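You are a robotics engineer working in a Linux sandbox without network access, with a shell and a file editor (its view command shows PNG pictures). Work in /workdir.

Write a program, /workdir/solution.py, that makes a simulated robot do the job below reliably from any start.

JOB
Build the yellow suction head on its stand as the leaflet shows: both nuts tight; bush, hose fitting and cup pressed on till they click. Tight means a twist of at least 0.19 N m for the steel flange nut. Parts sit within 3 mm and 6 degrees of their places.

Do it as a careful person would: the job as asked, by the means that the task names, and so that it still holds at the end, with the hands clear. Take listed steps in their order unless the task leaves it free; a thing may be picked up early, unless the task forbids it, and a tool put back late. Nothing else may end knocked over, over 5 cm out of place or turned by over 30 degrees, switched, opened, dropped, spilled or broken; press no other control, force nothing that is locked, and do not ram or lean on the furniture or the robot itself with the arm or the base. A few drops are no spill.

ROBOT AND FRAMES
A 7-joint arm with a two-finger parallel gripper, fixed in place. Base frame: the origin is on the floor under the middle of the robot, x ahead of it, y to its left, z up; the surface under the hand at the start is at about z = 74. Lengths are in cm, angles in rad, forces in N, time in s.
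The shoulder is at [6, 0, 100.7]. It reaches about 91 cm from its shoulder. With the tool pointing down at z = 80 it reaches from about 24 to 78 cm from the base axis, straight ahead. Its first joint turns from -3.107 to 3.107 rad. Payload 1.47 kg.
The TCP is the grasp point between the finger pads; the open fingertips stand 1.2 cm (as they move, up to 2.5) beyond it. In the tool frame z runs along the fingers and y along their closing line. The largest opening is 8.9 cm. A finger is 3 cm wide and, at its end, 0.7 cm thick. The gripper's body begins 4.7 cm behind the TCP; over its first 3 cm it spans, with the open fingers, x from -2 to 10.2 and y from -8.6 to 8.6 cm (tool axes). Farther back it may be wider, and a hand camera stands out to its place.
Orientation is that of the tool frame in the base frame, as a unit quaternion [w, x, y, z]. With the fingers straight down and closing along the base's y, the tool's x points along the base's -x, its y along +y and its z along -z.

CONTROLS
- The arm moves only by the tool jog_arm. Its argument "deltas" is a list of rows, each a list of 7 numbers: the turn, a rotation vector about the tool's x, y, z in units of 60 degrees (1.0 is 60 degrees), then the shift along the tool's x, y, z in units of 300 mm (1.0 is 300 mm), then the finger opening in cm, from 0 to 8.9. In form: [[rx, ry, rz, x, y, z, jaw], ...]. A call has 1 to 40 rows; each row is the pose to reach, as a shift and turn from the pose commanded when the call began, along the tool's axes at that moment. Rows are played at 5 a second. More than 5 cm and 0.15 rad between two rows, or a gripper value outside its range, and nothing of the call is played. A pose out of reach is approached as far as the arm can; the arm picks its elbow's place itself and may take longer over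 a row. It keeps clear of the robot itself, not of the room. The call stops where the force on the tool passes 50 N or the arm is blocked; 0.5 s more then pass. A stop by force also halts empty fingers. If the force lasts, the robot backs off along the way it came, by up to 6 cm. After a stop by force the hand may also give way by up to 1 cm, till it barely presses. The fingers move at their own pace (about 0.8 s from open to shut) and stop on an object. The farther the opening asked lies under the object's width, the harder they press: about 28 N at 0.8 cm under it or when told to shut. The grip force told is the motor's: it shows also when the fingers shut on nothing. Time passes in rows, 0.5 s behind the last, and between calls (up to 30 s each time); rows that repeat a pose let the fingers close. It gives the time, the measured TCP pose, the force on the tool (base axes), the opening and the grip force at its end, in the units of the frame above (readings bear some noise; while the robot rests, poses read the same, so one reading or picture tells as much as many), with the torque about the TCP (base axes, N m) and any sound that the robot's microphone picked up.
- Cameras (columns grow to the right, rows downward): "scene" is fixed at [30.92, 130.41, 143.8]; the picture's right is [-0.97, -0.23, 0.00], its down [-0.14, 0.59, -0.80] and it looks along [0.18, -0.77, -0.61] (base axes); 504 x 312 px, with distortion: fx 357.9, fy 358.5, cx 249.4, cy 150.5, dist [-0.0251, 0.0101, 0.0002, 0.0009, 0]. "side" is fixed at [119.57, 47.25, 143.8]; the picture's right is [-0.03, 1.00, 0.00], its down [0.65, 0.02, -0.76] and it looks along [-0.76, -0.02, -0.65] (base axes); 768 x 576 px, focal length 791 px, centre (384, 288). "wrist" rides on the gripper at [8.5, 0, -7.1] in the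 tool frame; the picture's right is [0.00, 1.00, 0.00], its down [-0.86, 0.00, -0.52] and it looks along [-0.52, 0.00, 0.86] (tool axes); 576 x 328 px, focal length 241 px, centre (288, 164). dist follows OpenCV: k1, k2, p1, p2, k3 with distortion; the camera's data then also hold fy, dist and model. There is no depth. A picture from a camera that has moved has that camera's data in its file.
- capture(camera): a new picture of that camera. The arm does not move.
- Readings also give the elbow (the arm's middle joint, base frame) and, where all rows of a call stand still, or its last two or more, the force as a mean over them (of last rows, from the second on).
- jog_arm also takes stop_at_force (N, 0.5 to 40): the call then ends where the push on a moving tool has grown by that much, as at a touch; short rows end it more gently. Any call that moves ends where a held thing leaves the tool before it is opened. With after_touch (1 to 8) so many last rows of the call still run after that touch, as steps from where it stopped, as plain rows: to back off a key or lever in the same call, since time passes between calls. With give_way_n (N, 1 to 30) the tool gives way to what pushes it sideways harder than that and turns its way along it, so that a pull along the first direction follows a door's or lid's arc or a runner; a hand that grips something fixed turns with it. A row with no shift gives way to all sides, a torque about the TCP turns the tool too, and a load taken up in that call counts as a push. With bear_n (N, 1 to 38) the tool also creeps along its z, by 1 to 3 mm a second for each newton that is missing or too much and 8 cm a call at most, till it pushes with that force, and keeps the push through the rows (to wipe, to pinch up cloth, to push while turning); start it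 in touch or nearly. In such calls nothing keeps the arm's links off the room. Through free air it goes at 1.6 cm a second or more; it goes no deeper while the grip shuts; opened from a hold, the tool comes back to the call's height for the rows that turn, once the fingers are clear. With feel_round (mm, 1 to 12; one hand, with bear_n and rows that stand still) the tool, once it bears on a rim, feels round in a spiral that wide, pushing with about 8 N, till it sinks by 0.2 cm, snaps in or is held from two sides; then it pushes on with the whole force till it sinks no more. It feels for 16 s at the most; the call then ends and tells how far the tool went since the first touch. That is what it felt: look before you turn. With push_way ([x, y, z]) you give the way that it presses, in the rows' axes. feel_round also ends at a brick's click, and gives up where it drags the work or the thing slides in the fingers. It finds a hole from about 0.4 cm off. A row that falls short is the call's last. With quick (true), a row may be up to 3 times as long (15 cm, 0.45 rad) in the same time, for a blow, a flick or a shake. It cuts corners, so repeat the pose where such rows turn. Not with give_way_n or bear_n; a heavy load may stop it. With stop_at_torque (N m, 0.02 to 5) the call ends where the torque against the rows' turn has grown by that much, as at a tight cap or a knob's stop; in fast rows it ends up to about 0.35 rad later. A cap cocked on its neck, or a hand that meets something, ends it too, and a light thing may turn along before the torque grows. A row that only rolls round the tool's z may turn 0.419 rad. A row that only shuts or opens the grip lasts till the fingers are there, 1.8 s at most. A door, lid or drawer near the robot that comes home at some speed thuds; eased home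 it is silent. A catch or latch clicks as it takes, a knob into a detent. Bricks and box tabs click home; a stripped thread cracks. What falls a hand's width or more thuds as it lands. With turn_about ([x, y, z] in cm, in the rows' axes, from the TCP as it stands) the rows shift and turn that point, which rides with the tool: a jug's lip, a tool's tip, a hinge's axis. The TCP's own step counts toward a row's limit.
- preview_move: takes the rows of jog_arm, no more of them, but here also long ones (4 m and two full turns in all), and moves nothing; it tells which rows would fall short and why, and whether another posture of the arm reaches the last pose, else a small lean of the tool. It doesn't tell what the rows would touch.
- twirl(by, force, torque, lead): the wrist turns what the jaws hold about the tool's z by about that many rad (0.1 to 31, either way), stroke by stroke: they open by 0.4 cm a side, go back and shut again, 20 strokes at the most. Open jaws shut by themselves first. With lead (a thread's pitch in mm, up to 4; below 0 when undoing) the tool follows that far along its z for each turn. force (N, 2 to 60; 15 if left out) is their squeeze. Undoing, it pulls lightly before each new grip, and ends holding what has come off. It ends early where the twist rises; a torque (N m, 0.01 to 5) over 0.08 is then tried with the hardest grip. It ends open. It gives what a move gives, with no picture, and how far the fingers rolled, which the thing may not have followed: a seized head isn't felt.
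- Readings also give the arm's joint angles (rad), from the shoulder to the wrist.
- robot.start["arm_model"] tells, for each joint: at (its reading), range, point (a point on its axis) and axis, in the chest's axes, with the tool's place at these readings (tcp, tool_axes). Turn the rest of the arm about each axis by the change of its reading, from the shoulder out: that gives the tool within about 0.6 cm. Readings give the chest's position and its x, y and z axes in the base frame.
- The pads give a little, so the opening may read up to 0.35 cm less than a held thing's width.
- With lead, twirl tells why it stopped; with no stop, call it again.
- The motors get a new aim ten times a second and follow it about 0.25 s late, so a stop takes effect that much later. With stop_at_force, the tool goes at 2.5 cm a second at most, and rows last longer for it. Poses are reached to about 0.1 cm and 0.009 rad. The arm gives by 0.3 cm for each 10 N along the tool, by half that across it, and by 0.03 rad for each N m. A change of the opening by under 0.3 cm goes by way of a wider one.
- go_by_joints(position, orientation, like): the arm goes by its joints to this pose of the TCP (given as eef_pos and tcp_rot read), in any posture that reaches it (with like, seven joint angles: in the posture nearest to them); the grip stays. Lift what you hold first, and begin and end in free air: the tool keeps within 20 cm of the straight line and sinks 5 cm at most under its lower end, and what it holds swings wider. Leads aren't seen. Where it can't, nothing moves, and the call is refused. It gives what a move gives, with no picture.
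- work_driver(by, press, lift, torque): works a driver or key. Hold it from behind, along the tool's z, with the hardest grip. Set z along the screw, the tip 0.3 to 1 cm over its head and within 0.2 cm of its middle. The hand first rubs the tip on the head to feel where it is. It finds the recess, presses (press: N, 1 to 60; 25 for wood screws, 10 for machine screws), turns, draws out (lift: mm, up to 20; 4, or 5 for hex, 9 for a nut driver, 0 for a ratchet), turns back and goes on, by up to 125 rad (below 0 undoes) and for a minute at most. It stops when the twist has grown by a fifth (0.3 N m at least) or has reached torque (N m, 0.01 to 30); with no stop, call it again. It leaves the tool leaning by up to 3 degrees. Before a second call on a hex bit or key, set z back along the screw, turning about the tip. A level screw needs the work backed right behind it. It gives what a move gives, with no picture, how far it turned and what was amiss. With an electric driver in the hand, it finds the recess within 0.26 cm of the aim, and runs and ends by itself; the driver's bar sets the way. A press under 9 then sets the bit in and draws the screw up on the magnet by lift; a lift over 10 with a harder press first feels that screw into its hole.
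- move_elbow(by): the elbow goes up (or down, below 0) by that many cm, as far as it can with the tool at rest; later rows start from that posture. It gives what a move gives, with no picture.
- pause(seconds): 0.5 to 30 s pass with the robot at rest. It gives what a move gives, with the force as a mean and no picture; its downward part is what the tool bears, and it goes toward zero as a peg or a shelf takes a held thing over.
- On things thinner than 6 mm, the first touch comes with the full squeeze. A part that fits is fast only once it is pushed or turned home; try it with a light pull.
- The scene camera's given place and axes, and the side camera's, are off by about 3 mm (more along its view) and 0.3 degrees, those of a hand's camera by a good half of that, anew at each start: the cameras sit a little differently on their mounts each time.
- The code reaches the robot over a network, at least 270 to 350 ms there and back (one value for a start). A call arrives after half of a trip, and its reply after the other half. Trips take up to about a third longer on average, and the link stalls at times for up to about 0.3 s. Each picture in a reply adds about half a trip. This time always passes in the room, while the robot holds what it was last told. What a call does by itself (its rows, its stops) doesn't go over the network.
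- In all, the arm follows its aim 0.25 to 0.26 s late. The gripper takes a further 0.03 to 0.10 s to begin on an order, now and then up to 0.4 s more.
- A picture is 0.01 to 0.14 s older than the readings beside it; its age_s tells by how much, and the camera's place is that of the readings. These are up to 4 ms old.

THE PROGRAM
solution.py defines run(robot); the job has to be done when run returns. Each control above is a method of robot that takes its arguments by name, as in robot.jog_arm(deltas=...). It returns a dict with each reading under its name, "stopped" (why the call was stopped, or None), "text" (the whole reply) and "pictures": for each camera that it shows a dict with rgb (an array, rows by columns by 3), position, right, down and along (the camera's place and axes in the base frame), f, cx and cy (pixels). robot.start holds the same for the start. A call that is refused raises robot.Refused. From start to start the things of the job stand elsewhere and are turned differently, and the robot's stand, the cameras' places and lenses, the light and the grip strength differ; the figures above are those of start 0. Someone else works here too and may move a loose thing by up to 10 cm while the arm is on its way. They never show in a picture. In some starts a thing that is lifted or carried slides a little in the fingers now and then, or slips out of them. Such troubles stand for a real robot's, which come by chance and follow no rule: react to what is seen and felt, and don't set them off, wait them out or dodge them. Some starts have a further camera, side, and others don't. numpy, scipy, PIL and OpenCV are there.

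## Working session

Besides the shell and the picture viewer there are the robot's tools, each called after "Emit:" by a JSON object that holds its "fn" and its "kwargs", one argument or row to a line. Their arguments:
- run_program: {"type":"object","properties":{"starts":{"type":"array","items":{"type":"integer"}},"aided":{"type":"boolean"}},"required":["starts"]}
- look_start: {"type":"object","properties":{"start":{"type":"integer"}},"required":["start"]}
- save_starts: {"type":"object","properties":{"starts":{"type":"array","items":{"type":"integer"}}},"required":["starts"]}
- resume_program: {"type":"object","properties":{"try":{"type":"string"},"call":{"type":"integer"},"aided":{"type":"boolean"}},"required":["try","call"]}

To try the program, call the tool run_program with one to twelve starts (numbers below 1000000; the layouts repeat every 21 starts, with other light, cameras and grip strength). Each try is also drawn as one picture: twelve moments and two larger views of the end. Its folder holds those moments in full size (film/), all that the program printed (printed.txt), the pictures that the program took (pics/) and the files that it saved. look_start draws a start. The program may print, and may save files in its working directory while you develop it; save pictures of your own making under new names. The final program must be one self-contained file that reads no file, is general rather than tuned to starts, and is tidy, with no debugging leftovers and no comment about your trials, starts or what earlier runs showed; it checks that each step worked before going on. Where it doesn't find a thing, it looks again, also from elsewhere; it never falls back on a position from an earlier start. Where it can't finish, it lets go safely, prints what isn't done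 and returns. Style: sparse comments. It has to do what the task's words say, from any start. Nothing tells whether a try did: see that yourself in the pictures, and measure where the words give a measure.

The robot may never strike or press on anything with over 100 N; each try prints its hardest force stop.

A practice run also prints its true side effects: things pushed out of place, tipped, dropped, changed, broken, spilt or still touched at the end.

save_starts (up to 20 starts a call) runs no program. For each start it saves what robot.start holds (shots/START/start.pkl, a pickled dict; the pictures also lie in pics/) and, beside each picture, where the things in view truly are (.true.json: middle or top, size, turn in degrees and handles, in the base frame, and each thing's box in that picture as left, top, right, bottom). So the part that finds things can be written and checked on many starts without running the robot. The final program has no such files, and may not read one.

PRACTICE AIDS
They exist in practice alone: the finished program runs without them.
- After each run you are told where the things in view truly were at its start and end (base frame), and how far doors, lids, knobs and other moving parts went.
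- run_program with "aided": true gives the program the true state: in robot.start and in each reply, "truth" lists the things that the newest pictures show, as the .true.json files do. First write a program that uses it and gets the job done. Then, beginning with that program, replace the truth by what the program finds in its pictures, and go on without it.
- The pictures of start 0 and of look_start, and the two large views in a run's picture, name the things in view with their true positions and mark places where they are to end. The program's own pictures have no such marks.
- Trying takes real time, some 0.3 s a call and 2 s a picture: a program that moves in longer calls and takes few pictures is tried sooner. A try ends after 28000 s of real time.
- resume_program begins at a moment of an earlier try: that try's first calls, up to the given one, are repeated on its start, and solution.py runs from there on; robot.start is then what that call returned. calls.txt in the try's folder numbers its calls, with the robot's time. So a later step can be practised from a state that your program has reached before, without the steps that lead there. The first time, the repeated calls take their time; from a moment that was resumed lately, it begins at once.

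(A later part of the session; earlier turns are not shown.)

```bash
cd /workdir && sed -n 1,300p src/f_job.py
```

```text
class Step:
    """A part's seat in the stand's frame, and how far above it the part first meets what it goes on."""

    def __init__(self, kind, xy, height, sink):
        self.kind, self.seat, self.sink = kind, np.array([*xy, height]), sink
        self.clicks = kind in (FITTING, BUSH, CUP)
        self.on_arm = xy in (FITTING_HOLE, BUSH_HOLE)


STEPS = [Step(DISC, (0, 0), DISC_TOP, 2.8), Step(ARM, (0, 0), ARM_TOP, 2.0),
         Step(NUT, STUDS[0], ARM_TOP + 0.7, 1.0), Step(NUT, STUDS[1], ARM_TOP + 0.7, 1.0),
         Step(FITTING, FITTING_HOLE, ARM_TOP + 0.55, 0.9), Step(BUSH, BUSH_HOLE, ARM_TOP + 0.1, 0.9),
         Step(STEM, BUSH_HOLE, ARM_TOP + 1.13, 2.1), Step(CUP, BUSH_HOLE, ARM_TOP + 3.62, 0.75)]
# x and y in the stand's frame, the side that the camera looks from, and its slant in degrees.
SURVEY = [(2, 0, 240, 26), (6, 0, 180, 31), (-5, 2, 90, 6), (-4, 13, 90, 3), (9, 14, 90, 3),
          (22, 13, 90, 3), (21, 2, 90, 6), (8, 0, 90, 6), (0, 0, 0, 21), (8, 0, -10, 41)]
UNDER_THE_ARM = [(7, 0, 222, 52), (7, 0, 318, 52), (9, 0, 0, 55), (7, 0, 50, 52), (7, 0, 125, 52)]
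BOARD_HEIGHT, HIGH = 74.8, 31.0
NUT_PITCH, NUT_TORQUE = 1.0, 0.3
# Where a part doesn't go on, it is tried a little to the side (x, y) and turned.
TRIES = ((0, 0, 0), (0, 0, 0), (0.1, 0, 0.02), (-0.1, 0, -0.02), (0, 0.1, 0), (0, -0.1, 0))
LOOKING = 4.0
TOPPLING = np.radians(105)  # Let go at this tilt, a part comes to lie on its side.


class Job:
    def __init__(self, robot):
        self.robot, self.hand = robot, Hand(robot)
        self.mount = np.zeros(6)
        self.bench = self.hold = self.white = None
        self.built = {}
        self.hints, self.missed_at, self.doubts = [], [], []

    def look(self):
        reply = self.robot.capture(camera="wrist")
        self.hand.listen(reply)
        return View(reply["pictures"]["wrist"], self.hand.width, self.mount, self.white)

    def planner(self, *but):
        return Planner(self.hand, self.bench, but)

    def missing(self):
        return [step.kind for step in STEPS if step not in self.built]

    def check_grip(self):
        if self.hold and self.hand.width < self.hand.jaw + 0.4:
            kind, self.hold, self.hints = self.hold.kind, None, []
            raise Trouble(f"the {kind.name} has left the fingers")

    def untangle(self, at, axes):
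        """High over everything, puts the arm in the posture that leads to this pose."""
        hand = self.hand
        hand.climb(BOARD_HEIGHT + HIGH)
        over = hand.within(np.r_[at[:2], BOARD_HEIGHT + HIGH], axes, 30, 60)
        like = hand.posture(over, axes)
        if hand.at[2] > BOARD_HEIGHT + HIGH - 4 and like is not None:
            hand.note(self.robot.go_by_joints(
                position=over.tolist(), like=like.tolist(),
                orientation=np.roll(Rotation.from_matrix(axes).as_quat(), 1).tolist()))
        else:
            hand.unwind()

    def travel(self, at, axes, jaw=None):
        hand = self.hand
        for attempt in range(4):
            if attempt > 1:
                self.untangle(at, axes)
            hand.play(self.planner().route(at, axes, hand.width if jaw is None else jaw, self.hold), jaw)
            self.check_grip()
            if "force" in hand.stopped or "blocked" in hand.stopped:
                break
            if np.linalg.norm(hand.at - at) < 0.8 and np.linalg.norm(turn_of(hand.axes.T @ axes)) < 0.05:
                return
        raise Trouble(f"the arm didn't get there ({hand.stopped})")

    def lift(self, by=3.0):
        hand = self.hand
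        way = unit(UP - hand.axes[2, 1] * hand.axes[:, 1])
        hand.move(hand.within(hand.at + by * way, hand.axes, far=64.5), step=0.5, stop_at_force=12)
        self.check_grip()

    def glance(self, bearing):
        """Looks down from high up for the stand."""
        hand = self.hand
        at = np.r_[(hand.shoulder + yawed(bearing) @ [43, 0, 0])[:2], BOARD_HEIGHT + HIGH]
        hand.move(np.r_[hand.at[:2], max(hand.at[2], at[2])], step=3)
        hand.unwind()
        hand.move(at, pointing(bearing, 0.44), step=3, jaw=OPEN)
        if hand.stopped:
            self.untangle(at, pointing(bearing, 0.44))
        return find_stand(self.look(), BOARD_HEIGHT)

    def find_bench(self):
        first = self.hand.bearing(self.hand.at)
        for side in (0, 0.5, -0.5, 1.0, -1.0):
            rough = self.glance(first + side)
            self.bench = rough and self.glance(self.hand.bearing(rough.world(4.5, 0, 0)))
            if self.bench:
                views = self.survey()
                self.bench, mount = calibrate(views, self.bench, self.mount)
                if support(views, self.bench.bodies()) > 0.3:
                    self.mount, self.white = mount, np.median([view.white for view in views], axis=0)
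                    return views
        self.bench = None
        raise Trouble("the stand wasn't found")

    def survey(self, shift=0):
        views = []
        for x, y, side, slant in SURVEY + (UNDER_THE_ARM if shift and len(self.built) > 1 else []):
            pose = self.planner().view_pose(self.bench.world(x + shift / 8, y - abs(shift) / 6, 0),
                                            self.bench.yaw + np.radians(side + shift), slant, (24, 28), OPEN)
            if pose:
                self.travel(*pose, OPEN)
                views.append(self.look())
        return views

    def take_stock(self, views, first=False):
        bench, missing = self.bench, self.missing()
        bench.parts = list(self.built.values())
        plates = [find_plate(views, bench, kind) for kind in missing if kind.flat]
        bench.parts += [plate for plate in plates if plate]
        if first:
            self.bench, self.mount = calibrate(views, bench, self.mount)
        bench = self.bench
        small = [kind for kind in dict.fromkeys(missing) if not kind.flat]
        self.hints = [part for part in bench.parts if part not in self.built.values()]
        self.hints += [part for part in possible_parts(views, bench, small) if not any(
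            np.linalg.norm(part.origin - other.origin) < 1.2 for other in self.built.values())]
        bench.parts += choose_parts(self.hints, [kind for kind in missing if not kind.flat], bench.parts)

    def touch_base(self):
        """Ties the camera's heights to the arm's."""
        hand, spot = self.hand, self.bench.world(10.5, 0, BASE_TOP)
        if self.bench.near(spot, 4):
            return
        at = spot + (fingertip(0) + 0.8) * UP
        self.travel(at + 1.5 * UP, self.planner().upright(at, 0), 0)
        hand.move(at - 1.3 * UP, step=0.15, stop_at_force=2)
        hand.bear(3)
        rise = spot[2] + fingertip(hand.width) - hand.at[2]
        self.lift()
        if abs(rise) < 0.5:
            hand.offset[2] += rise
            hand.at[2] += rise

    def views_of(self, point, ranges=(13.5, 16, 19, 23), count=3):
        """Pictures of a point from sides well apart."""
        hand, planner, options = self.hand, self.planner(), []
        for side in np.radians(np.arange(-135, 136, 22.5)):
            for slant in (32, 15, 52):
                pose = planner.view_pose(point, hand.bearing(point) + side, slant, ranges, LOOKING)
                eye = pose and pose[0] + pose[1] @ LENS_AT
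                if pose and self.bench.in_sight(eye, point, self.bench.near(point)):
                    options.append((side, pose, eye - point))
                    break
        chosen = []
        while options and len(chosen) < count:
            def worth(option):
                spread = min([between(unit(option[2]), unit(other[2])) for other in chosen] + [0.8])
                return spread - 0.03 * np.linalg.norm(option[2]) - 0.04 * abs(abs(option[0]) - 0.8)
            chosen.append(options.pop(max(range(len(options)), key=lambda k: worth(options[k]))))
        twist = hand.split(hand.at, hand.axes)[1]
        chosen.sort(key=lambda option: option[0], reverse=twist > 0)
        views = []
        for _, pose, _ in chosen:
            self.travel(*pose, LOOKING)
            views.append(self.look())
        hand.raise_elbow()
        return views

    def forget(self, point, within=1.5):
        kept = self.built.values()
        self.hints = [hint for hint in self.hints if np.linalg.norm(hint.origin - point) > within]
        self.bench.parts = [part for part in self.bench.parts
                            if part in kept or part not in self.bench.near(point, within)]

    def remember(self, part):
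        self.forget(part.origin)
        self.hints.insert(0, part)
        self.bench.parts.append(part)

    def inspect(self, hint):
        """Looks closely at what may be a part."""
        if hint.kind.flat:
            views = self.views_of(hint.origin, (17, 20, 24))
            found = [fit_again(views, hint)] if views else []
        else:
            views = self.views_of(hint.origin)
            kinds = [kind for kind in dict.fromkeys(self.missing()) if not kind.flat]
            found = recognise(views, self.bench, hint.origin, kinds) if len(views) > 1 else []
        self.forget(hint.origin)
        if not found or found[0].merit < 0.3:
            return None, views
        part = self.bench.grounded(fit_again(views, found[0]))
        self.remember(part)
        return part, views

    def urgency(self, hint):
        """The likely places come first, and of those one where the part lies on the head."""
        likely = hint in self.bench.parts
        return likely, likely and self.bench.local(hint.origin)[2] > FLANGE_TOP

    def find(self, kind):
        for shift in (0, 20, -20, None):
            for _ in range(4):
                hints = [hint for hint in self.hints if hint.kind is kind]
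                if hints:
                    part, views = self.inspect(max(hints, key=self.urgency))
                    if part and part.kind is kind:
                        return part, views
            if shift is not None:
                print(f"looking for the {kind.name}")
                self.take_stock(self.survey(shift))
        raise Trouble(f"the {kind.name} wasn't found")

    def look_again(self, part, views):
        """A last look from right over a part."""
        view = self.look()
        self.forget(part.origin)
        if self.bench.seeing([view], part.origin):
            if support([view], [part.body]) > 0.35 * support(views, [part.body]):
                views = views + [view]
            elif all(apart(part.origin, place) > 0.4 for place in self.missed_at):
                self.missed_at.append(part.origin)
                raise Trouble(f"the {part.kind.name} isn't where it was")
        return self.bench.grounded(fit_again(views, part))

    def close_on(self, part, plan, at, axes):
        hand, name = self.hand, part.kind.name
        hand.move(at, axes, step=0.3, stop_at_force=4)
        if hand.stopped and np.linalg.norm(hand.at - at) > 0.3:
            raise Trouble(f"the fingers met something beside the {name}")
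        if not hand.stopped:
            hand.settle(at, axes, stop_at_force=4)
        hand.grip(plan.hold.width - 1.3, 5)
        if not ((-0.45 if plan.rough else -0.3) < hand.width - plan.hold.width < 0.3
                or abs(hand.width - part.kind.width) < 0.2):
            hand.grip(plan.open_at_start)
            raise Trouble(f"the grip on the {name} failed")
        x, _, z = (part.origin - hand.at) @ hand.axes
        self.hold = Hold(part.kind, plan.hold.axes, [x, plan.hold.origin[1], z], hand.width)

    def take(self, part, views, plan):
        hand = self.hand
        at, axes = plan.hold.pose(*plan.start)
        way = unit(UP - axes[2, 1] * axes[:, 1])
        self.travel(hand.within(at + plan.aside + 3 * way, axes, far=64.5), axes, plan.open_at_start)
        seen = self.look_again(part, views)
        change = seen.axes @ part.axes.T if part.kind.flat else turn(swing(part.axis, seen.axis))
        at, axes = plan.hold.pose(change @ plan.start[0], seen.origin)
        try:
            if plan.aside.any():
                hand.move(at + plan.aside + 0.1 * UP, axes, step=0.3, stop_at_force=4)
            self.close_on(seen, plan, at, axes)
        finally:
            if plan.aside.any():
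                hand.move(at + plan.aside + 0.3 * UP, step=0.3, stop_at_force=8)
            if not self.hold:
                self.remember(seen)
        self.lift()

    def follow_slide(self):
        hand = self.hand
        thought = self.hold.part(hand.at, hand.axes)
        seen = fit_held(self.look(), thought, hand.axes)
        if between(seen.axis, thought.axis) > 0.07:
            needed = 0.22
        elif np.linalg.norm(seen.origin - thought.origin) > 0.15:
            needed = 0.4 if seen.kind.flat else 0.22
        else:
            needed = 0.55 if seen.kind.flat else 0.4 if seen.kind is CUP else np.inf
        if seen.merit > needed:
            self.hold.axes, self.hold.origin = hand.axes.T @ seen.axes, (seen.origin - hand.at) @ hand.axes

    def hover(self, axes, origin):
        """Brings the held part to this pose, from above."""
        self.travel(*self.hold.pose(axes, origin + 1.3 * UP))
        self.follow_slide()
        at, tool = self.hold.pose(axes, origin)
        for above in (0.6, 0.3, 0.1):
            self.hand.move(at + above * UP, tool, step=0.3, stop_at_force=4)
        self.hand.settle(at, tool, stop_at_force=4)
        self.check_grip()

    def let_go(self, opening):
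        self.hand.grip(opening, 4)
        self.hold = None
        self.lift()

    def free_places(self, kind, tilt):
        """Poses in which a part can rest on a clear, flat patch."""
        solids = np.array(self.bench.solids())
        room = 1.5 + (kind.shape.radius + 1 if not kind.flat else 3.5)
        spots = []
        for floor in (0.0, TABLE):
            grid = plan_grid(-8, 27, -11, 16, floor, 1.0).reshape(-1, 3)
            around = grid[:, None] + ring(room - 1.2, -0.2, 2)[0]
            good = (distance_to(solids[solids[:, 6] > floor + 0.1], grid + 0.1 * UP) > room)
            good &= (distance_to(SURFACES, around) < 0).all(1)
            spots += [self.bench.world(*spot) for spot in grid[good]]
```

```bash
cd /workdir && sed -n 300,600p src/f_job.py; cat dev/trace.py; cat dev/ed.py; cat /tmp/t3.py; cat dev/vis.py dev/lg.sh dev/st.py
```

```text
            spots += [self.bench.world(*spot) for spot in grid[good]]

        def brink(spot):
            return max(0, TABLE_EDGE + 8 - self.bench.local(spot)[1])

        chosen = []
        for radius in (52, 52, 52, 62, 62):
            spots = [spot for spot in spots if all(apart(spot, other) > 6 for other in chosen)]
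            chosen += sorted(spots, key=lambda spot: abs(apart(spot, self.hand.shoulder) - radius)
                             + 3 * brink(spot))[:1]
        frames = [tilted(yaw, tilt) @ yawed(spin) for yaw in np.radians(np.arange(0, 360, 30))
                  for spin in ((0, np.pi) if np.sin(tilt) > 0.1 else (0,))]
        drop = kind.shape.thickness if kind.flat else kind.shape.drop(frames[0][:, 2])

        def clear(frame, spot):
            underside = kind.shape.skin @ frame.T + spot + (drop + 0.7) * UP
            return distance_to(solids, self.bench.local(underside)).min() > 0.6

        return [(frame, spot + (drop + air) * UP, 4 * air + 0.3 * brink(spot))
                for spot in chosen for frame in frames if clear(frame, spot)
                for air in ((0, 0.3, 0.6, 1.0) if tilt > 1.2 else (0,))]

    def set_down(self, axes, origin, opening):
        self.hover(axes, origin + 0.8 * UP)
        self.hand.move(self.hand.at - 1.4 * UP, step=0.1, stop_at_force=2)
        kind = self.hold.kind
        self.let_go(opening)
        self.remember(Part(kind, axes, origin, 1.0))

    def seat_of(self, step):
        if not step.on_arm:
            return self.bench.world(*step.seat)
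        arm = self.built[STEPS[1]]
        return np.r_[(arm.origin + arm.axes[:, 0] * step.seat[0])[:2], self.bench.origin[2] + step.seat[2]]

    def halfway(self, planner, part):
        """A plan that leaves a part nearer upright, or at least where there is more room."""
        kind = part.kind
        tilts = [tilt for tilt in (*kind.rests, TOPPLING) if part.tilt - 2.0 < tilt < part.tilt - 0.3]
        places = [(axes, origin, extra + 2 * tilt) for tilt in tilts
                  for axes, origin, extra in self.free_places(kind, tilt)]
        same = self.free_places(kind, at_rest(part).tilt)
        return (planner.transfer(part, places, 18.0) or planner.transfer(part, same, 18.0)
                or not kind.flat and planner.rescue(part, places if part.tilt > 2.5 else same))

    def fetch(self, step, part, views):
        """Takes the step's part so that it can go on its seat, turning it over first if need be."""
        kind = step.kind
        end = self.seat_of(step) + (0.55 if kind is NUT else 0) * UP
        seats = [(self.bench.axes @ yawed(spin), end, 0) for spin in kind.same]
        for _ in range(4):
            if not part:
                part, views = self.find(kind)
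            planner = self.planner(part)
            plan = planner.transfer(part, seats)
            if not plan and kind.flat:
                plan = planner.brush_leaflet().transfer(part, seats)
            if plan:
                self.take(part, views, plan)
                return plan
            plan = self.halfway(planner, part)
            if not plan:
                break
            self.take(part, views, plan)
            self.set_down(*plan.end, plan.open_at_end)
            part = None
        raise Trouble(f"no way to take the {kind.name}")

    def put_on(self, step, plan):
        hand, seat = self.hand, self.seat_of(step)
        entered = step.sink - 0.2 if step.kind is NUT else min(0.6 * step.sink, 0.8)

        def rise():
            self.check_grip()
            return self.hold.part(hand.at, hand.axes).origin[2] - seat[2]

        def lower(force):
            hand.move(hand.at - (rise() + 0.4) * UP, step=0.1, stop_at_force=force)

        for x, y, twist in TRIES:
            self.hover(yawed(twist) @ plan.end[0], seat + (x, y, step.sink + 0.25))
            lower(3)
            first_touch = rise()
            if entered < rise() < step.sink - 0.4:
                lower(6)
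            if rise() > entered:
                hand.bear(6, 4, feel_round=4)
                if entered < rise() < step.sink - 0.4:
                    lower(6)
            # A stem that sits askew in the fingers jams halfway; let go, it slides home.
            if rise() < entered or step.kind is STEM and rise() < first_touch - 0.7:
                break
            self.lift(1.5 + step.sink - rise())
        else:
            raise Trouble(f"the {step.kind.name} didn't go on")
        if step.kind is not NUT and rise() > 0.15:
            lower(5)
        self.let_go(plan.open_at_end)

    def fit_on_seat(self, views, step):
        """The best fit of a step's part on or over its seat. Till the nuts hold it, the arm droops."""
        fit = fit_plate if step.kind.flat else fit_part
        guesses = [Part(step.kind, self.bench.axes @ turn([0, droop, spin]),
                        self.seat_of(step) + (rise + 3.4 * droop) * UP)
                   for rise in np.arange(0, step.sink + 0.2, 0.35) for spin in step.kind.shape.spins
                   for droop in ((0, 0.05, 0.1, 0.15) if step.kind is ARM else (0,))]
        best = max((fit(views, guess, lean=0.05) for guess in guesses), key=lambda part: part.merit)
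        if best.merit < 0.33 and not step.kind.flat:
            crooked = [Part(step.kind, tilted(yaw, 0.25), guess.origin + 0.2 * yawed(yaw)[:, 0])
                       for guess in guesses for yaw in range(6)]
            best = max([best] + [fit(views, guess) for guess in crooked], key=lambda part: part.merit)
        return best

    def follow_stand(self, views):
        bench, x = self.bench, follow(views, self.bench)
        self.bench = bench.shifted(x)
        for step, part in self.built.items():
            bench.parts.remove(part)
            self.built[step] = (self.fit_on_seat(views, step) if step.kind is ARM else Part(
                part.kind, yawed(x[3]) @ part.axes, self.bench.world(*bench.local(part.origin))))
        self.bench.parts = bench.parts + list(self.built.values())

    def on_seat(self, step):
        """The step's part if it shows on or over its seat, and the pictures."""
        ghost = Part(step.kind, self.bench.axes, self.seat_of(step) + 0.5 * step.sink * UP)
        self.bench.parts.append(ghost)
        try:
            views = self.views_of(ghost.origin, (15, 18, 22))
        finally:
            self.bench.parts.remove(ghost)
        self.follow_stand(views)
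        part = self.fit_on_seat(views, step)
        seat = self.seat_of(step)
        there = (part.merit > (0.4 if step.kind.flat else 0.25) and part.origin[2] > seat[2] - 0.25
                 and apart(part.origin, seat) < 0.4 + part.tilt)
        return (part if there else None), views

    def seated(self, step, part):
        droop = np.clip(-part.axes[2, 0], 0, 0.2) if step.kind is ARM else 0
        return (np.linalg.norm(part.origin - 3.4 * droop * UP - self.seat_of(step)) < 0.25
                and part.tilt < 0.09 + droop)

    def tighten(self, nut):
        hand = self.hand
        at = nut.origin + (fingertip(NUT.width) - 0.05) * UP
        axes = self.planner().upright(at, LOOKING)
        self.travel(at + 2.5 * UP, axes, LOOKING)
        hand.move(at, axes, step=0.3, stop_at_force=4)
        if hand.stopped:
            raise Trouble("the fingers met something beside the nut")
        hand.settle(at, axes)
        hand.grip(NUT.width - 1.3, 5)
        wrist = hand.joints[6]
        for _ in range(5):
            hand.note(self.robot.twirl(by=18, force=20, torque=NUT_TORQUE, lead=NUT_PITCH))
            if hand.stopped:
                break
        twist = re.search(r"about ([\d.]+) N m", hand.stopped)
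        tight = float(twist[1]) > 0.85 * NUT_TORQUE if twist else "rose" in hand.stopped
        self.let_go(LOOKING)
        hand.roll_to(wrist)
        return tight

    def press(self, part, done):
        """Pushes on a part's top with the shut fingertips, harder till done() holds."""
        hand = self.hand
        top = 0 if part.kind.flat else part.shape.high
        at = part.origin + (top + fingertip(0) + 0.7) * UP
        axes = self.planner().upright(at, 0)
        self.travel(at + 1.5 * UP, axes, 0)
        hand.settle(at, axes, 0.1, step=0.3, stop_at_force=3)
        hand.move(at - 3 * UP, axes, step=0.1, stop_at_force=4)
        for force in (7, 12, 18):
            if not done():
                hand.bear(force)
        self.lift()

    def recover(self):
        self.lift()
        if self.hold:
            kind, planner, hands = self.hold.kind, self.planner(), openings(self.hold.width)
            for tilt in kind.rests:
                options = planner.options(self.hold, self.free_places(kind, tilt))
                _, place, opening = planner.best(self.hold, options, hands, np.inf)
                if place:
                    return self.set_down(*place, opening)
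            self.hand.move(self.hand.at - 20 * UP, step=0.4, stop_at_force=3)
            self.let_go(self.hold.width + 1.0)

    def unclicked(self, step):
        """How many of the parts up to this one have yet to click, going by the sounds."""
        return sum(each.clicks for each in {*self.built, step}) - self.hand.clicks + self.hand.pops

    def press_home(self, step, part):
        """Presses a part, and any other that has popped out meanwhile."""
        if self.seated(step, part) or step.clicks:
            self.press(part, lambda: self.unclicked(step) <= 0)
        else:
            self.press(part, lambda: False)
        for other in self.built.values():
            if other.kind is FITTING and self.unclicked(step) > 0:
                self.press(other, lambda: self.unclicked(step) <= 0)

    def build(self, step):
        part, views, pops, tight = None, [], self.hand.pops, step.kind is not NUT
        for attempt in range(8):
            try:
                if attempt:
                    self.recover()
                    part, views = self.on_seat(step)
                if not part or (attempt % 3 == 2 and step.kind is not NUT):
                    self.put_on(step, self.fetch(step, part, views))
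                    part, views = self.on_seat(step)
                if not part:
                    raise Trouble(f"the {step.kind.name} isn't on its seat")
                if step.kind is NUT:
                    tight = self.tighten(part)
                    part, views = self.on_seat(step)
                elif self.unclicked(step) > 0 or self.hand.pops > pops or not self.seated(step, part):
                    self.press_home(step, part)
                    part, views = self.on_seat(step)
                if not (part and tight and self.seated(step, part)):
                    raise Trouble(f"the {step.kind.name} isn't home")
                if self.unclicked(step) > 0:
                    if attempt < 3:
                        raise Trouble("a click is missing")
                    self.doubts.append(f"no click was heard at the {step.kind.name}")
                self.hand.clicks += self.unclicked(step)
                self.built[step] = part
                self.bench.parts.append(part)
                print(f"{step.kind.name}: done")
                return
            except (Trouble, self.robot.Refused) as trouble:
                print(trouble)
        raise Trouble(f"gave up on the {step.kind.name}")

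    def clear_away(self):
        if self.bench:
            self.recover()
            self.travel(self.bench.world(6, -3, 25), pointing(self.hand.bearing(self.bench.origin)), OPEN)


def run(robot):
    job = Job(robot)
    try:
        job.take_stock(job.find_bench(), first=True)
        job.touch_base()
        for step in STEPS:
            job.build(step)
    except (Trouble, robot.Refused) as trouble:
        print(f"{trouble}; not done: {', '.join(kind.name for kind in job.missing())}")
    for doubt in job.doubts:
        print(doubt)
    try:
        job.clear_away()
    except (Trouble, robot.Refused) as trouble:
        print(trouble)


import pickle,time,functools,sys
np.set_printoptions(precision=2, suppress=True, linewidth=200)
T=dict(n=0,truth=None,job=None,calls=0,t=0)
def _loc(p):
    j=T['job']; return j.bench.local(p) if j.bench else p
def _fmt(x):
    if isinstance(x,Part):
        s=f"<{x.kind.name[-4:]} {_loc(x.origin)} t{np.degrees(x.tilt):.0f} m{x.merit:.2f}"
        c=[t for t in T['truth'] or [] if t['name'].endswith(x.kind.name) and np.linalg.norm(x.origin-t['centre'])<(6 if x.kind is ARM else 3)]
        if c:
            t=min(c,key=lambda t:np.linalg.norm(x.origin-t['centre'])); o=x.origin+x.axes@([4.7,0,-.5] if x.kind is ARM else [0,0,-.4] if x.kind is DISC else [0,0,0])
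            s+=f" e{o-t['centre']} tt{t['tilt']}"
        return s+'>'
    if isinstance(x,Plan):
        at,ax=x.hold.pose(*x.start); at2,ax2=x.hold.pose(*x.end); j=T['job']; g=lambda a,r:f"lean{np.degrees(between(r[:,2],-UP)):.0f} tw{np.degrees(j.hand.split(a,r)[1]):.0f}"
        return f"<plan rho{np.degrees(between(x.hold.axes[:,2],-UP)):.0f} o{x.hold.origin} take {g(at,ax)} {x.open_at_start:.1f} put {g(at2,ax2)} {x.open_at_end:.1f} end{_loc(x.end[1])} t{np.degrees(between(x.end[0][:,2],UP)):.0f}>"
    if isinstance(x,Step): return x.kind.name
    if isinstance(x,View): return f"v{x.n}"
    if isinstance(x,(list,tuple)): return '['+' '.join(map(_fmt,x[:4]))+']'
    if isinstance(x,np.ndarray): return ''
    return '' if x is None else str(x)[:30]
def _wrap(owner,name,show=lambda a,r:_fmt(r)):
    f=owner[name] if isinstance(owner,dict) else getattr(owner,name)
    def g(*a,**k):
        t0=time.process_time(); r=f(*a,**k); print(f"  [{T['calls']} {T['t']:.0f}s] {name} {show(a,r)} cpu{time.process_time()-t0:.0f}",flush=True); return r
    if isinstance(owner,dict): owner[name]=g
    else: setattr(owner,name,g)
class Spy:
    def __init__(s,r): s.r=r; s.start=r.start; s.Refused=r.Refused
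    def __getattr__(s,name):
        def f(**k):
            r=getattr(s.r,name)(**k); T['calls']+=1; T['t']=r.get('t',T['t']); j=T['job']
            if name=='capture':
                T['truth']=r.get('truth'); T['n']+=1; h=j.hold
                pickle.dump(dict(pic=r['pictures']['wrist'],w=j.hand.width,truth=r.get('truth'),p=j.hand.at,R=j.hand.axes,mount=j.mount,hold=h and (h.kind.name,h.axes,h.origin),bench=j.bench and (j.bench.yaw,j.bench.origin)),open(f"v{T['n']:03d}.pkl",'wb'))
            elif r.get('stopped') or r.get('heard') or 'bear_n' in k or name in('twirl','move_elbow','go_by_joints') or 'short' in r['text']:
                ex=[l[:110] for l in r['text'].split('\n') if not l.startswith(('t:','eef','tcp','force','mean','torque','width','grasp','joint','elbow','chest','stops so','strokes'))]
                ex=' | '.join(ex).split('; the commanded')[0].replace('the force on the tool changed by as much as was asked','touch').replace('the tool went since the first touch','went').replace('stopped in row','row')
                print(f"    [{T['calls']}] {name[:5]} {({a:b for a,b in k.items() if a not in('deltas','push_way','by','force','torque','lead','like','position','orientation')})} at{_loc(r['eef_pos']+j.hand.offset)} F{np.array(r.get('mean force',r['force']))} w{r['width']} {ex} {r['joint angles'] if name=='move_elbow' else ''}")
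            if name=='jog_arm' and j.hold and T.get('aim') is not None:
                R_=Rotation.from_quat(np.roll(r['tcp_rot'],-1)).as_matrix(); d=j.hold.part(r['eef_pos']+j.hand.offset,R_).origin-T['aim']
                if np.hypot(*d[:2])<1 and d[2]<1.5: print(f"      . {d@j.bench.axes} n{len(k['deltas'])}")
            return r
        return f
_look=Job.look
def look(s):
    v=_look(s); v.n=T['n']; return v
Job.look=look
_init=Job.__init__
def init(s,r): T['job']=s; _init(s,r)
Job.__init__=init
_wrap(Job,'take_stock',lambda a,r:' '.join(map(_fmt,a[0].bench.parts))+f" o{a[0].bench.origin} mount{a[0].mount[:3]}")
_wrap(Job,'touch_base',lambda a,r:a[0].hand.offset)
_wrap(Job,'inspect',lambda a,r:_fmt(a[1])+' -> '+_fmt(r))
_wrap(Job,'on_seat',lambda a,r:f"v{T['n']} {_fmt(r[0] or T['fit'])} {'off'+str((r[0].origin-a[0].seat_of(a[1]))@a[0].bench.axes) if r[0] else 'NONE'} o{a[0].bench.origin} arm {_fmt(a[0].built.get(STEPS[1]))}")
_fos=Job.fit_on_seat
def fos(*a): T['fit']=_fos(*a); return T['fit']
Job.fit_on_seat=fos
class Abort(BaseException): pass
_recover=Job.recover
def recover(s):
    T['rec']=T.get('rec',0)+1
    if T['rec']>LIM: raise Abort()
    _recover(s)
Job.recover=recover
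_survey=Job.survey
def survey(s,*a):
    T['sur']=T.get('sur',0)+1
    if T['sur']>LIM: raise Abort()
    return _survey(s,*a)
Job.survey=survey
_wrap(Job,'take',lambda a,r:f"w{a[0].hand.width} o{a[0].hold.origin} q{a[0].hand.joints}")
_wrap(Planner,'transfer'); _wrap(Planner,'rescue')
DROP=()
LIM=25 if DROP else 9
_travel=Job.travel
def travel(j,at,axes,jaw=None):
    k=len(j.built)
    if j.hold and k in DROP and k not in T.setdefault('dropped',[]):
        T['dropped'].append(k); rng=np.random.default_rng(int(abs(j.hand.at.sum())*1e4)); r=j.planner().route(at,axes,j.hand.width,j.hold)
        j.hand.play(r[:rng.integers(1,len(r)+1)]); w=j.hand.jaw; print('  DROP',_fmt(j.hold.part(j.hand.at,j.hand.axes)))
        j.hand.grip(j.hand.width+.8); j.hand.grip(w,5); j.check_grip()
    _travel(j,at,axes,jaw)
Job.travel=travel
_wrap(globals(),'fit_held',lambda a,r:f"v{a[0].n} {_fmt(r)} d{(r.origin-a[1].origin)@a[2]} a{np.degrees(between(r.axis,a[1].axis)):.1f} m0 {support([a[0]],[a[1].body]):.2f}")
_rec=recognise
def recognise(views,*a,**k):
    r=_rec(views,*a,**k)
    if sys._getframe(1).f_code.co_name=='inspect': print('     rec',[(p.kind.name[-4:],round(float(p.merit),2),round(np.degrees(p.tilt))) for p in r[:3]])
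    return r
import os,io
_SH={**{k.name:k for k in (NUT,FITTING,BUSH,STEM,CUP,DISC,ARM)},**{'s'+k.name:k.shape for k in (NUT,FITTING,BUSH,STEM,CUP,DISC,ARM)},**{str(i):s for i,s in enumerate(STEPS)},'Part':Part,'Bench':Bench}
class _P(pickle.Pickler):
    def persistent_id(s,o): return next((k for k,v in _SH.items() if v is o),None)
class _U(pickle.Unpickler):
    def persistent_load(s,k): return _SH[k]
_build=Job.build
def build(j,step):
    if step in j.built: return
    _P(open(f"state{STEPS.index(step)}_{T['calls']}.pkl",'wb')).dump(({k:v for k,v in j.__dict__.items() if k not in('robot','hand')},j.hand.offset,j.hand.clicks-j.hand.pops))
    _build(j,step)
Job.build=build
RESUME=None
if RESUME:
    def _fb(j):
        d,j.hand.offset,j.hand.clicks=_U(open(RESUME,'rb')).load(); j.__dict__.update(d); j.hand.at=j.hand.at+j.hand.offset
    Job.find_bench=_fb; _ts=Job.take_stock; Job.take_stock=lambda j,v,first=False:None if first else _ts(j,v); Job.touch_base=lambda j:None
_hover=Job.hover
def hover(j,axes,origin):
    T['aim']=origin; _hover(j,axes,origin)
Job.hover=hover
_run=run
def run(robot):
    global print
    import builtins; log=open('log.txt','w'); out=builtins.print
    def print(*a,**k):
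        out(*a,file=log,flush=True)
        if not str(a[0]).startswith(' ') and 'done' not in str(a[0])[-5:]: out(T['calls'],*a)
    try: _run(Spy(robot))
    except Abort: out('ABORT')
def sub(f,*pairs):
    s=open('/workdir/'+f).read()
    for a,b in pairs:
        assert a in s,(f,a)
        s=s.replace(a,b)
    open('/workdir/'+f,'w').write(s)
def cut(f,a,b,new):
    s=open('/workdir/'+f).read(); i=s.index(a); j=s.index(b,i+1) if b else len(s)
    open('/workdir/'+f,'w').write(s[:i]+new+s[j:])
exec(open('dev/vis.py').read())
import re
for log in sorted(glob.glob('runs/02[678]_*/log.txt')):
    run=log.split('/')[1]
    for l in open(log):
        m=re.search(r'fit_held v(\d+) <( cup|stem).* m(\S+)> d(\[.*\]) a(\S+)',l)
        if not m: continue
        (v,),b=vs(run,int(m[1])); h=v.d['hold']; R=v.d['R']; k=KN[h[0]]
        p=Part(k,R@h[1],v.d['p']+R@h[2]); t=time.process_time(); s=fit_held(v,p,R)
        a=np.degrees(between(s.axis,p.axis))
        if abs(a-float(m[5]))>1.5 or abs(s.merit-float(m[3]))>0.04: print(run,m[1],m[2],'old',m[3],m[5],'new %.2f %.1f'%(s.merit,a),np.degrees(swing(p.axis,s.axis))@R,(s.origin-p.origin)@R,'%.1fs'%(time.process_time()-t))
import glob,json,pickle,sys,time
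for f in sorted(glob.glob('src/[a-e]_*.py')): exec(open(f).read())
exec(open('dev/crop.py').read())
np.set_printoptions(precision=3, suppress=True, linewidth=170)
U=unit([1,-1,0]); V=unit([1,1,0])
LAY={int(k):v for k,v in json.load(open('dev/layouts.json')).items()}
def load(pat,mount=np.zeros(6)):
    vs=[]
    for f in sorted(glob.glob(pat)):
        d=L(f); v=View(d['pic'],d['w'] or 8.9,mount); v.name=f; v.truth=d['truth']; vs.append(v)
    return vs
def over(view,bodies,sc=3,c=None,half=None):
    im=cv2.resize(view.rgb[...,::-1].astype(np.uint8),None,fx=sc,fy=sc,interpolation=cv2.INTER_CUBIC)
    for b in bodies:
        _,px,_,_=view.trace(*b)
        for u,v in (px+0.5)*sc-0.5:
            if abs(u)<1e4 and abs(v)<1e4: cv2.circle(im,(int(u*16),int(v*16)),10,(0,0,255),-1,cv2.LINE_AA,4)
    if c is not None:
        u,v=(view.project(np.array(c,float))+0.5)*sc
        im=cv2.warpAffine(im,np.array([[1,0,round(half*sc-u)],[0,1,round(half*sc-v)]],float),(2*half*sc,2*half*sc))
    return im
def ortho(view,c,z,u0,u1,v0,v1,ppc=20,st=1):
    us=np.arange(u0*ppc,u1*ppc)/ppc; vs=np.arange(v1*ppc,v0*ppc,-1)/ppc
    P=np.array([c[0],c[1],z])+us[None,:,None]*U+vs[:,None,None]*V
    im=view.read(view.rgb,view.project(P))[...,::-1].astype(np.uint8).copy()
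    for a in range(u0,u1,st):
        for b in range(v0,v1,st):
            cv2.circle(im,(int((a-u0)*ppc),int((v1-b)*ppc)),2 if a%5==0 and b%5==0 else 1,(255,0,0) if a%5==0 and b%5==0 else (0,0,255),-1)
    return im
NAMES={'steel flange nut':'flange nut','cup stem':'cup stem','guide bush':'guide bush','hose fitting':'hose fitting','suction cup':'suction cup'}
def calibrated(s):
    yaw,o,m,ps=L(f'dev/cal{s}.pkl'); b=Bench(yaw,o); b.parts=[Part(k,*p) for k,p in zip((DISC,ARM),ps)]
    return load(f'runs/008_start{s}/sv*.pkl',m),b,m
KN={k.name:k for k in (NUT,FITTING,BUSH,STEM,CUP,DISC,ARM)}
def vs(run,*ns):
    out=[]
    for n in ns:
        d=L(glob.glob(f'runs/{run}*/v{n:03d}.pkl')[0]); v=View(d['pic'],d['w'] or 8.9,d['mount']); v.truth=d['truth']; v.d=d; out.append(v)
    return out,(Bench(*d['bench']) if d['bench'] else None)
def tr(v,name): return [t for t in v.truth if t['name'].endswith(name)]
def sheet(ims,cols,f='/tmp/a.png'):
    while len(ims)%cols: ims.append(ims[0]*0)
    cv2.imwrite(f,np.vstack([np.hstack(ims[i:i+cols]) for i in range(0,len(ims),cols)]))
# usage: lg.sh run from-pattern to-pattern [width]
sed -n "/$2/,/${3:-zzzz}/p" /workdir/runs/$1/log.txt | grep -v '^      \. ' | sed -E -e "s/jog_a //; s/ cpu[0-9]$//; s/stop_at_force/sf/; s/ +/ /g; s/\[ /[/g; s/[{}']//g; s/it sank and bears again, or is held from two sides/sank/; s/ o\[[0-9. ]+74[0-9. ]+\]//; s/ arm < arm.*//; s/\[v[0-9]+ v[0-9]+ (v[0-9]+)\]/\1/; s/inspect <[^>]*> ->/inspect/" | grep -v "^ rec\|rolled: 1[5-8]" | cut -c1-${4:-170}
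exec(open('dev/vis.py').read()); exec(open('src/f_job.py').read()); exec(open('dev/trace.py').read())
KN={k.name:k for k in (NUT,FITTING,BUSH,STEM,CUP,DISC,ARM)}
class Rb:
    Refused=Trouble
def state(run,step):
    r=Rb(); r.start=L('shots/0/start.pkl'); j=Job(r)
    d,j.hand.offset,_=_U(open(glob.glob(f'runs/{run}/state{step}_*.pkl')[0],'rb')).load(); j.__dict__.update(d)
    return j
```

```bash
cd /workdir && sed -i "s/h=v.d\['hold'\]; R=v.d\['R'\]; k=KN\[h\[0\]\]/h=v.d['hold']; R=v.d['R']\n        if not h: continue\n        k=KN[h[0]]/" /tmp/t3.py && ls runs | tail -32 | tr '\n' ' ' && sed -i "s#(v,),b=vs(run,int(m\[1\]))#(v,),b=vs(run+'/../'+run,int(m[1])) if 0 else vs2(run,int(m[1]))#" /tmp/t3.py && sed -i "2a def vs2(run,n):\n    d=L(f'runs/{run}/v{n:03d}.pkl'); v=View(d['pic'],d['w'] or 8.9,d['mount']); v.d=d; return [v],None" /tmp/t3.py && time python3 /tmp/t3.py
```

```text
024_start38 024_start7 025_start15 026_start107 026_start108 026_start115 026_start116 026_start120 026_start122 027_start210 027_start211 027_start212 027_start213 027_start214 027_start215 027_start216 027_start217 027_start218 027_start219 027_start220 027_start221 028_start216 028_start22 028_start222 028_start223 028_start224 028_start225 028_start226 028_start227 028_start228 028_start229 028_start230 026_start107 74 stem old 0.23 0.0 new 0.27 7.5 [-7.447 -0.621  0.   ] [0.028 0.091 0.659] 2.6s
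026_start107 75 stem old 0.11 0.6 new 0.34 7.4 [-7.447  0.018 -0.003] [-0.086  0.091 -0.01 ] 2.5s
026_start107 76 stem old 0.08 0.9 new 0.34 7.5 [-7.448 -0.802 -0.003] [-0.043  0.091 -0.008] 2.5s
026_start107 77 stem old 0.12 0.1 new 0.38 7.9 [-7.448 -2.533 -0.003] [-0.118  0.091 -0.01 ] 3.3s
026_start107 78 stem old 0.12 1.2 new 0.37 7.7 [-7.449 -2.06  -0.003] [-0.122  0.091 -0.011] 3.5s
026_start107 79 stem old 0.12 0.2 new 0.37 7.5 [-7.446 -1.22  -0.003] [-0.162  0.091 -0.012] 2.6s
026_start107 80 stem old 0.09 1.9 new 0.26 7.5 [-7.449 -0.231 -0.003] [-0.052  0.091 -0.008] 2.3s
028_start224 83  cup old 0.27 0.8 new 0.48 13.6 [-13.453   2.051  -0.219] [-0.004  0.208 -0.035] 0.9s
028_start224 84  cup old 0.28 0.5 new 0.46 12.0 [-11.966   0.016  -0.127] [-0.132  0.186 -0.034] 0.6s
028_start224 85  cup old 0.26 1.0 new 0.44 11.9 [-11.842   1.164  -0.169] [-0.031  0.184 -0.029] 0.9s
028_start224 86  cup old 0.30 7.6 new 0.44 11.8 [-11.728   0.927  -0.159] [-0.022  0.182 -0.028] 0.8s
028_start224 87  cup old 0.28 0.9 new 0.44 13.4 [-11.353  -6.835   1.72 ] [-0.109  0.177 -0.02 ] 0.8s
028_start224 88  cup old 0.22 0.6 new 0.47 14.4 [-14.18   -1.672   1.825] [-0.     0.221 -0.037] 0.8s
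real	2m17.060s
user	2m15.524s
sys	0m0.212s
```

```bash
cd /workdir && for r in 028_start222 028_start226 028_start225; do echo == $r; grep -n "twirl\|nut" runs/$r/log.txt | grep -v "take_stock\|inspect\|rec \|fit_held" | cut -c1-260 | head -30; done; sed -n '/take /,$p' runs/028_start229/log.txt | grep -v '^      \. ' | cut -c1-200 | sed -n 12,40p
```

```text
== 028_start222
60:  [131 340s] on_seat v36 < nut [-0.   -2.53  8.14] t2 m0.53> off[-0.   -0.03  0.64] o[32.04 50.86 74.67] arm < arm [ 0.06 -0.1   7.22] t7 m0.66> cpu1
61:    [138] twirl {} at[-0.05 -2.44 10.34] F[0.07 0.06 0.06] w3.64 fingers rolled: 17.994 
62:    [139] twirl {} at[-0.07 -2.42  9.99] F[-0.09  0.09 -0.09] w3.53 fingers rolled: 17.994 
63:    [140] twirl {} at[-0.07 -2.44  9.94] F[ 0.01 -0.11 -0.08] w3.49 fingers rolled: 2.862 | stopped: the twist at the wrist rose to the torque asked for 
64:  [149 530s] on_seat v39 < nut [-0.   -2.52  7.53] t2 m0.54> off[-0.   -0.02  0.03] o[32.04 50.86 74.67] arm < arm [ 0.01 -0.02  6.8 ] t0 m0.63> cpu2
65:flange nut: done
82:  [182 598s] on_seat v47 < nut [-0.02  2.5   8.14] t1 m0.56> off[-0.02  0.    0.64] o[32.04 50.86 74.67] arm < arm [ 0.   -0.01  6.81] t0 m0.61> cpu1
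83:    [190] twirl {} at[ 0.04  2.59 10.58] F[-0.14 -0.04 -0.01] w3.65 fingers rolled: 17.994 
84:    [191] twirl {} at[-0.04  2.61 10.25] F[0.06 0.05 0.  ] w3.51 fingers rolled: 17.994 
85:    [192] twirl {} at[ 0.01  2.61 10.16] F[ 0.02 -0.22  0.17] w3.57 fingers rolled: 13.963 
86:    [193] twirl {} at[ 0.1   2.71 10.04] F[-0.11  0.44 -0.1 ] w3.64 fingers rolled: 15.708 
87:    [194] twirl {} at[0.07 2.65 9.94] F[-0.18  0.24 -0.16] w3.52 fingers rolled: 14.294 
88:  [203 971s] on_seat v50 < nut [0.04 2.55 7.54] t2 m0.55> off[0.04 0.05 0.04] o[32.04 50.86 74.67] arm < arm [0.04 0.04 6.79] t0 m0.63> cpu2
89:the flange nut isn't home
90:  [210 986s] on_seat v53 < nut [0.05 2.55 7.56] t2 m0.56> off[0.05 0.05 0.06] o[32.04 50.86 74.67] arm < arm [0.04 0.05 6.8 ] t0 m0.64> cpu2
91:    [216] twirl {} at[-0.02  2.63  9.98] F[0.14 0.1  0.04] w3.73 fingers rolled: 3.648 | stopped: the twist at the wrist rose to the torque asked for 
92:  [225 1047s] on_seat v56 < nut [0.03 2.55 7.52] t3 m0.54> off[0.03 0.05 0.02] o[32.04 50.86 74.67] arm < arm [0.04 0.05 6.79] t0 m0.63> cpu2
93:flange nut: done
== 028_start226
56:  [125 317s] on_seat v36 < nut [-0.01 -2.52  8.15] t0 m0.59> off[-0.01 -0.02  0.65] o[39.22 50.91 74.7 ] arm < arm [0.06 0.03 7.21] t7 m0.63> cpu2
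57:    [133] twirl {} at[-0.07 -2.53 10.47] F[-0.12  0.13 -0.23] w3.54 fingers rolled: 17.994 
58:    [134] twirl {} at[-0.04 -2.51 10.24] F[-0.01  0.03  0.11] w3.54 fingers rolled: 17.994 
59:    [135] twirl {} at[ 0.04 -2.57 10.69] F[ 0.14 -0.42  2.44] w0.0 fingers rolled: 2.426 | stopped: the grip shut on nothing 
60:  [144 519s] on_seat v39 < nut [ 0.04 -2.58  7.52] t0 m0.57> off[ 0.04 -0.08  0.02] o[39.22 50.91 74.7 ] arm < arm [ 0.03 -0.    6.78] t1 m0.63> cpu2
61:the flange nut isn't home
62:  [151 535s] on_seat v42 < nut [ 0.04 -2.59  7.51] t1 m0.58> off[ 0.04 -0.09  0.01] o[39.22 50.91 74.7 ] arm < arm [ 0.01 -0.03  6.78] t1 m0.64> cpu2
63:    [159] twirl {} at[ 0.08 -2.84 10.76] F[ 0.24  0.13 -0.03] w3.61 fingers rolled: 6.528 | stopped: it turns too hard, or the strokes slip, at about 0.27 N m 
64:  [168 613s] on_seat v45 < nut [-0.   -2.54  7.49] t2 m0.58> off[-0.   -0.04 -0.01] o[39.1  50.67 74.7 ] arm < arm [ 0.   -0.05  6.77] t0 m0.64> cpu2
65:flange nut: done
84:  [199 701s] on_seat v53 < nut [-0.02  2.48  8.1 ] t2 m0.60> off[-0.02 -0.02  0.6 ] o[39.1  50.67 74.7 ] arm < arm [ 0.01 -0.09  6.81] t1 m0.57> cpu2
85:    [207] twirl {} at[-0.1   2.51 10.3 ] F[ 0.07  0.19 -0.12] w3.52 fingers rolled: 17.994 
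86:    [208] twirl {} at[-0.06  2.43  9.88] F[ 0.01  0.02 -0.05] w3.52 fingers rolled: 17.994 
87:    [209] twirl {} at[-0.06  2.51  9.88] F[-0.05 -0.07  0.04] w3.52 fingers rolled: 2.304 | stopped: the twist at the wrist rose to the torque asked for 
88:  [218 890s] on_seat v56 < nut [-0.02  2.49  7.47] t2 m0.60> off[-0.02 -0.01 -0.03] o[39.1  50.67 74.7 ] arm < arm [ 0.01 -0.06  6.77] t0 m0.60> cpu1
89:flange nut: done
== 028_start225
67:  [161 450s] on_seat v51 < nut [ 0.   -2.52  8.14] t0 m0.56> off[ 0.   -0.02  0.64] o[42.58 19.11 74.66] arm < arm [ 0.09 -0.03  6.98] t3 m0.62> cpu2
68:    [169] twirl {} at[ 0.14 -2.42 10.5 ] F[-0.09 -0.05 -0.12] w3.52 fingers rolled: 17.994 
69:    [170] twirl {} at[ 0.14 -2.43 10.22] F[-0.1   0.35 -0.09] w3.52 fingers rolled: 17.994 
70:    [171] twirl {} at[ 0.14 -2.36 10.17] F[0.04 0.27 0.06] w3.52 fingers rolled: 2.321 | stopped: the twist at the wrist rose to the torque asked for 
71:  [180 646s] on_seat v54 < nut [ 0.01 -2.52  7.53] t1 m0.53> off[ 0.01 -0.02  0.03] o[42.58 19.11 74.66] arm < arm [ 0.02 -0.01  6.81] t0 m0.63> cpu2
72:flange nut: done
90:  [214 717s] on_seat v62 < nut [-0.02  2.47  8.14] t1 m0.56> off[-0.02 -0.03  0.64] o[42.58 19.11 74.66] arm < arm [0.01 0.   6.82] t0 m0.59> cpu2
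91:    [222] twirl {} at[ 0.09  2.62 10.28] F[ 0.38  0.15 -0.16] w3.5 fingers rolled: 17.994 
92:    [223] twirl {} at[0.07 2.6  9.96] F[-0.2  -0.06 -0.1 ] w3.5 fingers rolled: 17.994 
93:    [224] twirl {} at[0.1  2.61 9.93] F[ 0.32 -0.15  0.02] w3.5 fingers rolled: 2.286 | stopped: the twist at the wrist rose to the torque asked for 
94:  [233 908s] on_seat v65 < nut [-0.02  2.5   7.55] t1 m0.54> off[-0.02  0.    0.05] o[42.58 19.11 74.66] arm < arm [-0.    0.03  6.8 ] t0 m0.61> cpu2
95:flange nut: done
    [84] jog_a {'stop_at_force': 3} at[-1.52 -0.21  7.26] F[0.6 0.1 0.1] w7.4 row 28: touch 
  [92 254s] on_seat v28 < arm [ 0.08 -0.    7.11] t6 m0.67> off[ 0.08 -0.    0.31] o[39.19 43.81 74.71] arm  cpu1
suction arm: done
     rec [(' nut', 0.58, 3), (' cup', 0.26, 5), ('bush', 0.11, 4)]
  [98 269s] inspect < nut [ 2.89 -9.1   0.65] t8 m0.59> -> [< nut [ 2.79 -9.    0.7 ] t0 m0.57> [v29 v30 v31]] cpu3
  [98 269s] transfer <plan rho0 o[0.   0.   2.12] take lean0 tw-11 4.0 put lean0 tw22 4.0 end[ 0.   -2.5   8.05] t0> cpu0
  [104 284s] take w2.4 o[-0.02  0.    2.12] q[ 0.6   0.23  0.28  2.28 -0.1   0.64  0.27] cpu0
  [106 287s] fit_held v33 < nut [-0.04 -2.63 10.04] t2 m0.74> d[-0. -0.  0.] a1.6 m0 0.71 cpu0
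    [114] jog_a {'stop_at_force': 3} at[-0.04 -2.55 10.18] F[-0.9  1.7 -2.1] w2.36 row 9: touch 
  [122 316s] on_seat v36 < nut [-0.02 -2.59  8.08] t3 m0.59> off[-0.02 -0.09  0.58] o[39.19 43.81 74.71] arm < arm [ 0.07 -0.05  7.14] t6 m0.63> cpu1
    [130] twirl {} at[-0.08 -2.49 10.35] F[-0.11 -0.12 -0.17] w3.52 fingers rolled: 17.994 
    [131] twirl {} at[-0.08 -2.49 10.05] F[-0.07  0.   -0.01] w3.52 fingers rolled: 17.994 
    [132] twirl {} at[ 0.05 -2.44  9.84] F[-0.12 -0.02 -0.08] w3.52 fingers rolled: 7.173 | stopped: the twist at the wrist rose to the torque asked for 
  [141 548s] on_seat v39 < nut [-0.01 -2.54  7.53] t1 m0.55> off[-0.01 -0.04  0.03] o[39.19 43.81 74.71] arm < arm [-0.    0.04  6.78] t0 m0.64> cpu2
flange nut: done
     rec [(' nut', 0.49, 50), ('stem', 0.17, 94), (' cup', 0.15, 2)]
  [147 564s] inspect < nut [ -4.21 -12.86   0.28] t56 m0.41> -> [< nut [ -4.22 -12.88   0.26] t52 m0.52> [v40 v41 v42]] cpu3
  [147 564s] transfer <plan rho45 o[1.08 0.   2.05] take lean7 tw-16 4.0 put lean45 tw-67 4.0 end[-0.    2.5   8.05] t0> cpu4
  [156 589s] take w2.27 o[1.11 0.   2.  ] q[ 0.62  0.1   0.44  2.53 -0.18  0.42  0.43] cpu0
    [157] jog_a {} at[ -3.53 -12.36  14.15] F[ 0.7 -1.3 -1. ] w0.98 heard: thud | row 8: the held thing left the tool 
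the flange nut has left the fingers
  [164 610s] on_seat v46 < nut [-0.25  2.63  7.46] t14 m0.03> NONE o[39.19 43.81 74.71] arm < arm [0.02 0.03 6.79] t0 m0.65> cpu2
looking for the flange nut
  [184 650s] take_stock <disc [-0.03  0.06  5.78] t0 m0.00> < arm [0.02 0.03 6.79] t0 m0.65> < nut [-0.01 -2.54  7.53] t1 m0.00> <ting [7.4  7.51 1.45] t0 m0.69> <bush [14.8  -9.03  0.98] t2 m0.68> <s
    [191] move_ {} at[ 9.16 14.88 12.96] F[-0.4  0.3  0. ] w4.05 out of reach, approached as far as the arm can: row 1 [0.525, 0.963, 0.503, 0.932, -0.442, 1.319, -2.14]
     rec [(' nut', 0.18, 88), (' cup', 0.16, 79), ('stem', 0.13, 78)]
  [191 696s] inspect < nut [11.87 18.67  0.26] t51 m0.28> -> [ [v57 v58 v59]] cpu2
     rec [(' cup', 0.47, 4), (' nut', 0.3, 7), ('bush', 0.15, 3)]
  [197 712s] inspect < nut [14.41 11.68  0.01] t3 m0.39> -> [< cup [14.35 11.83  0.3 ] t0 m0.44> [v60 v61 v62]] cpu3
```

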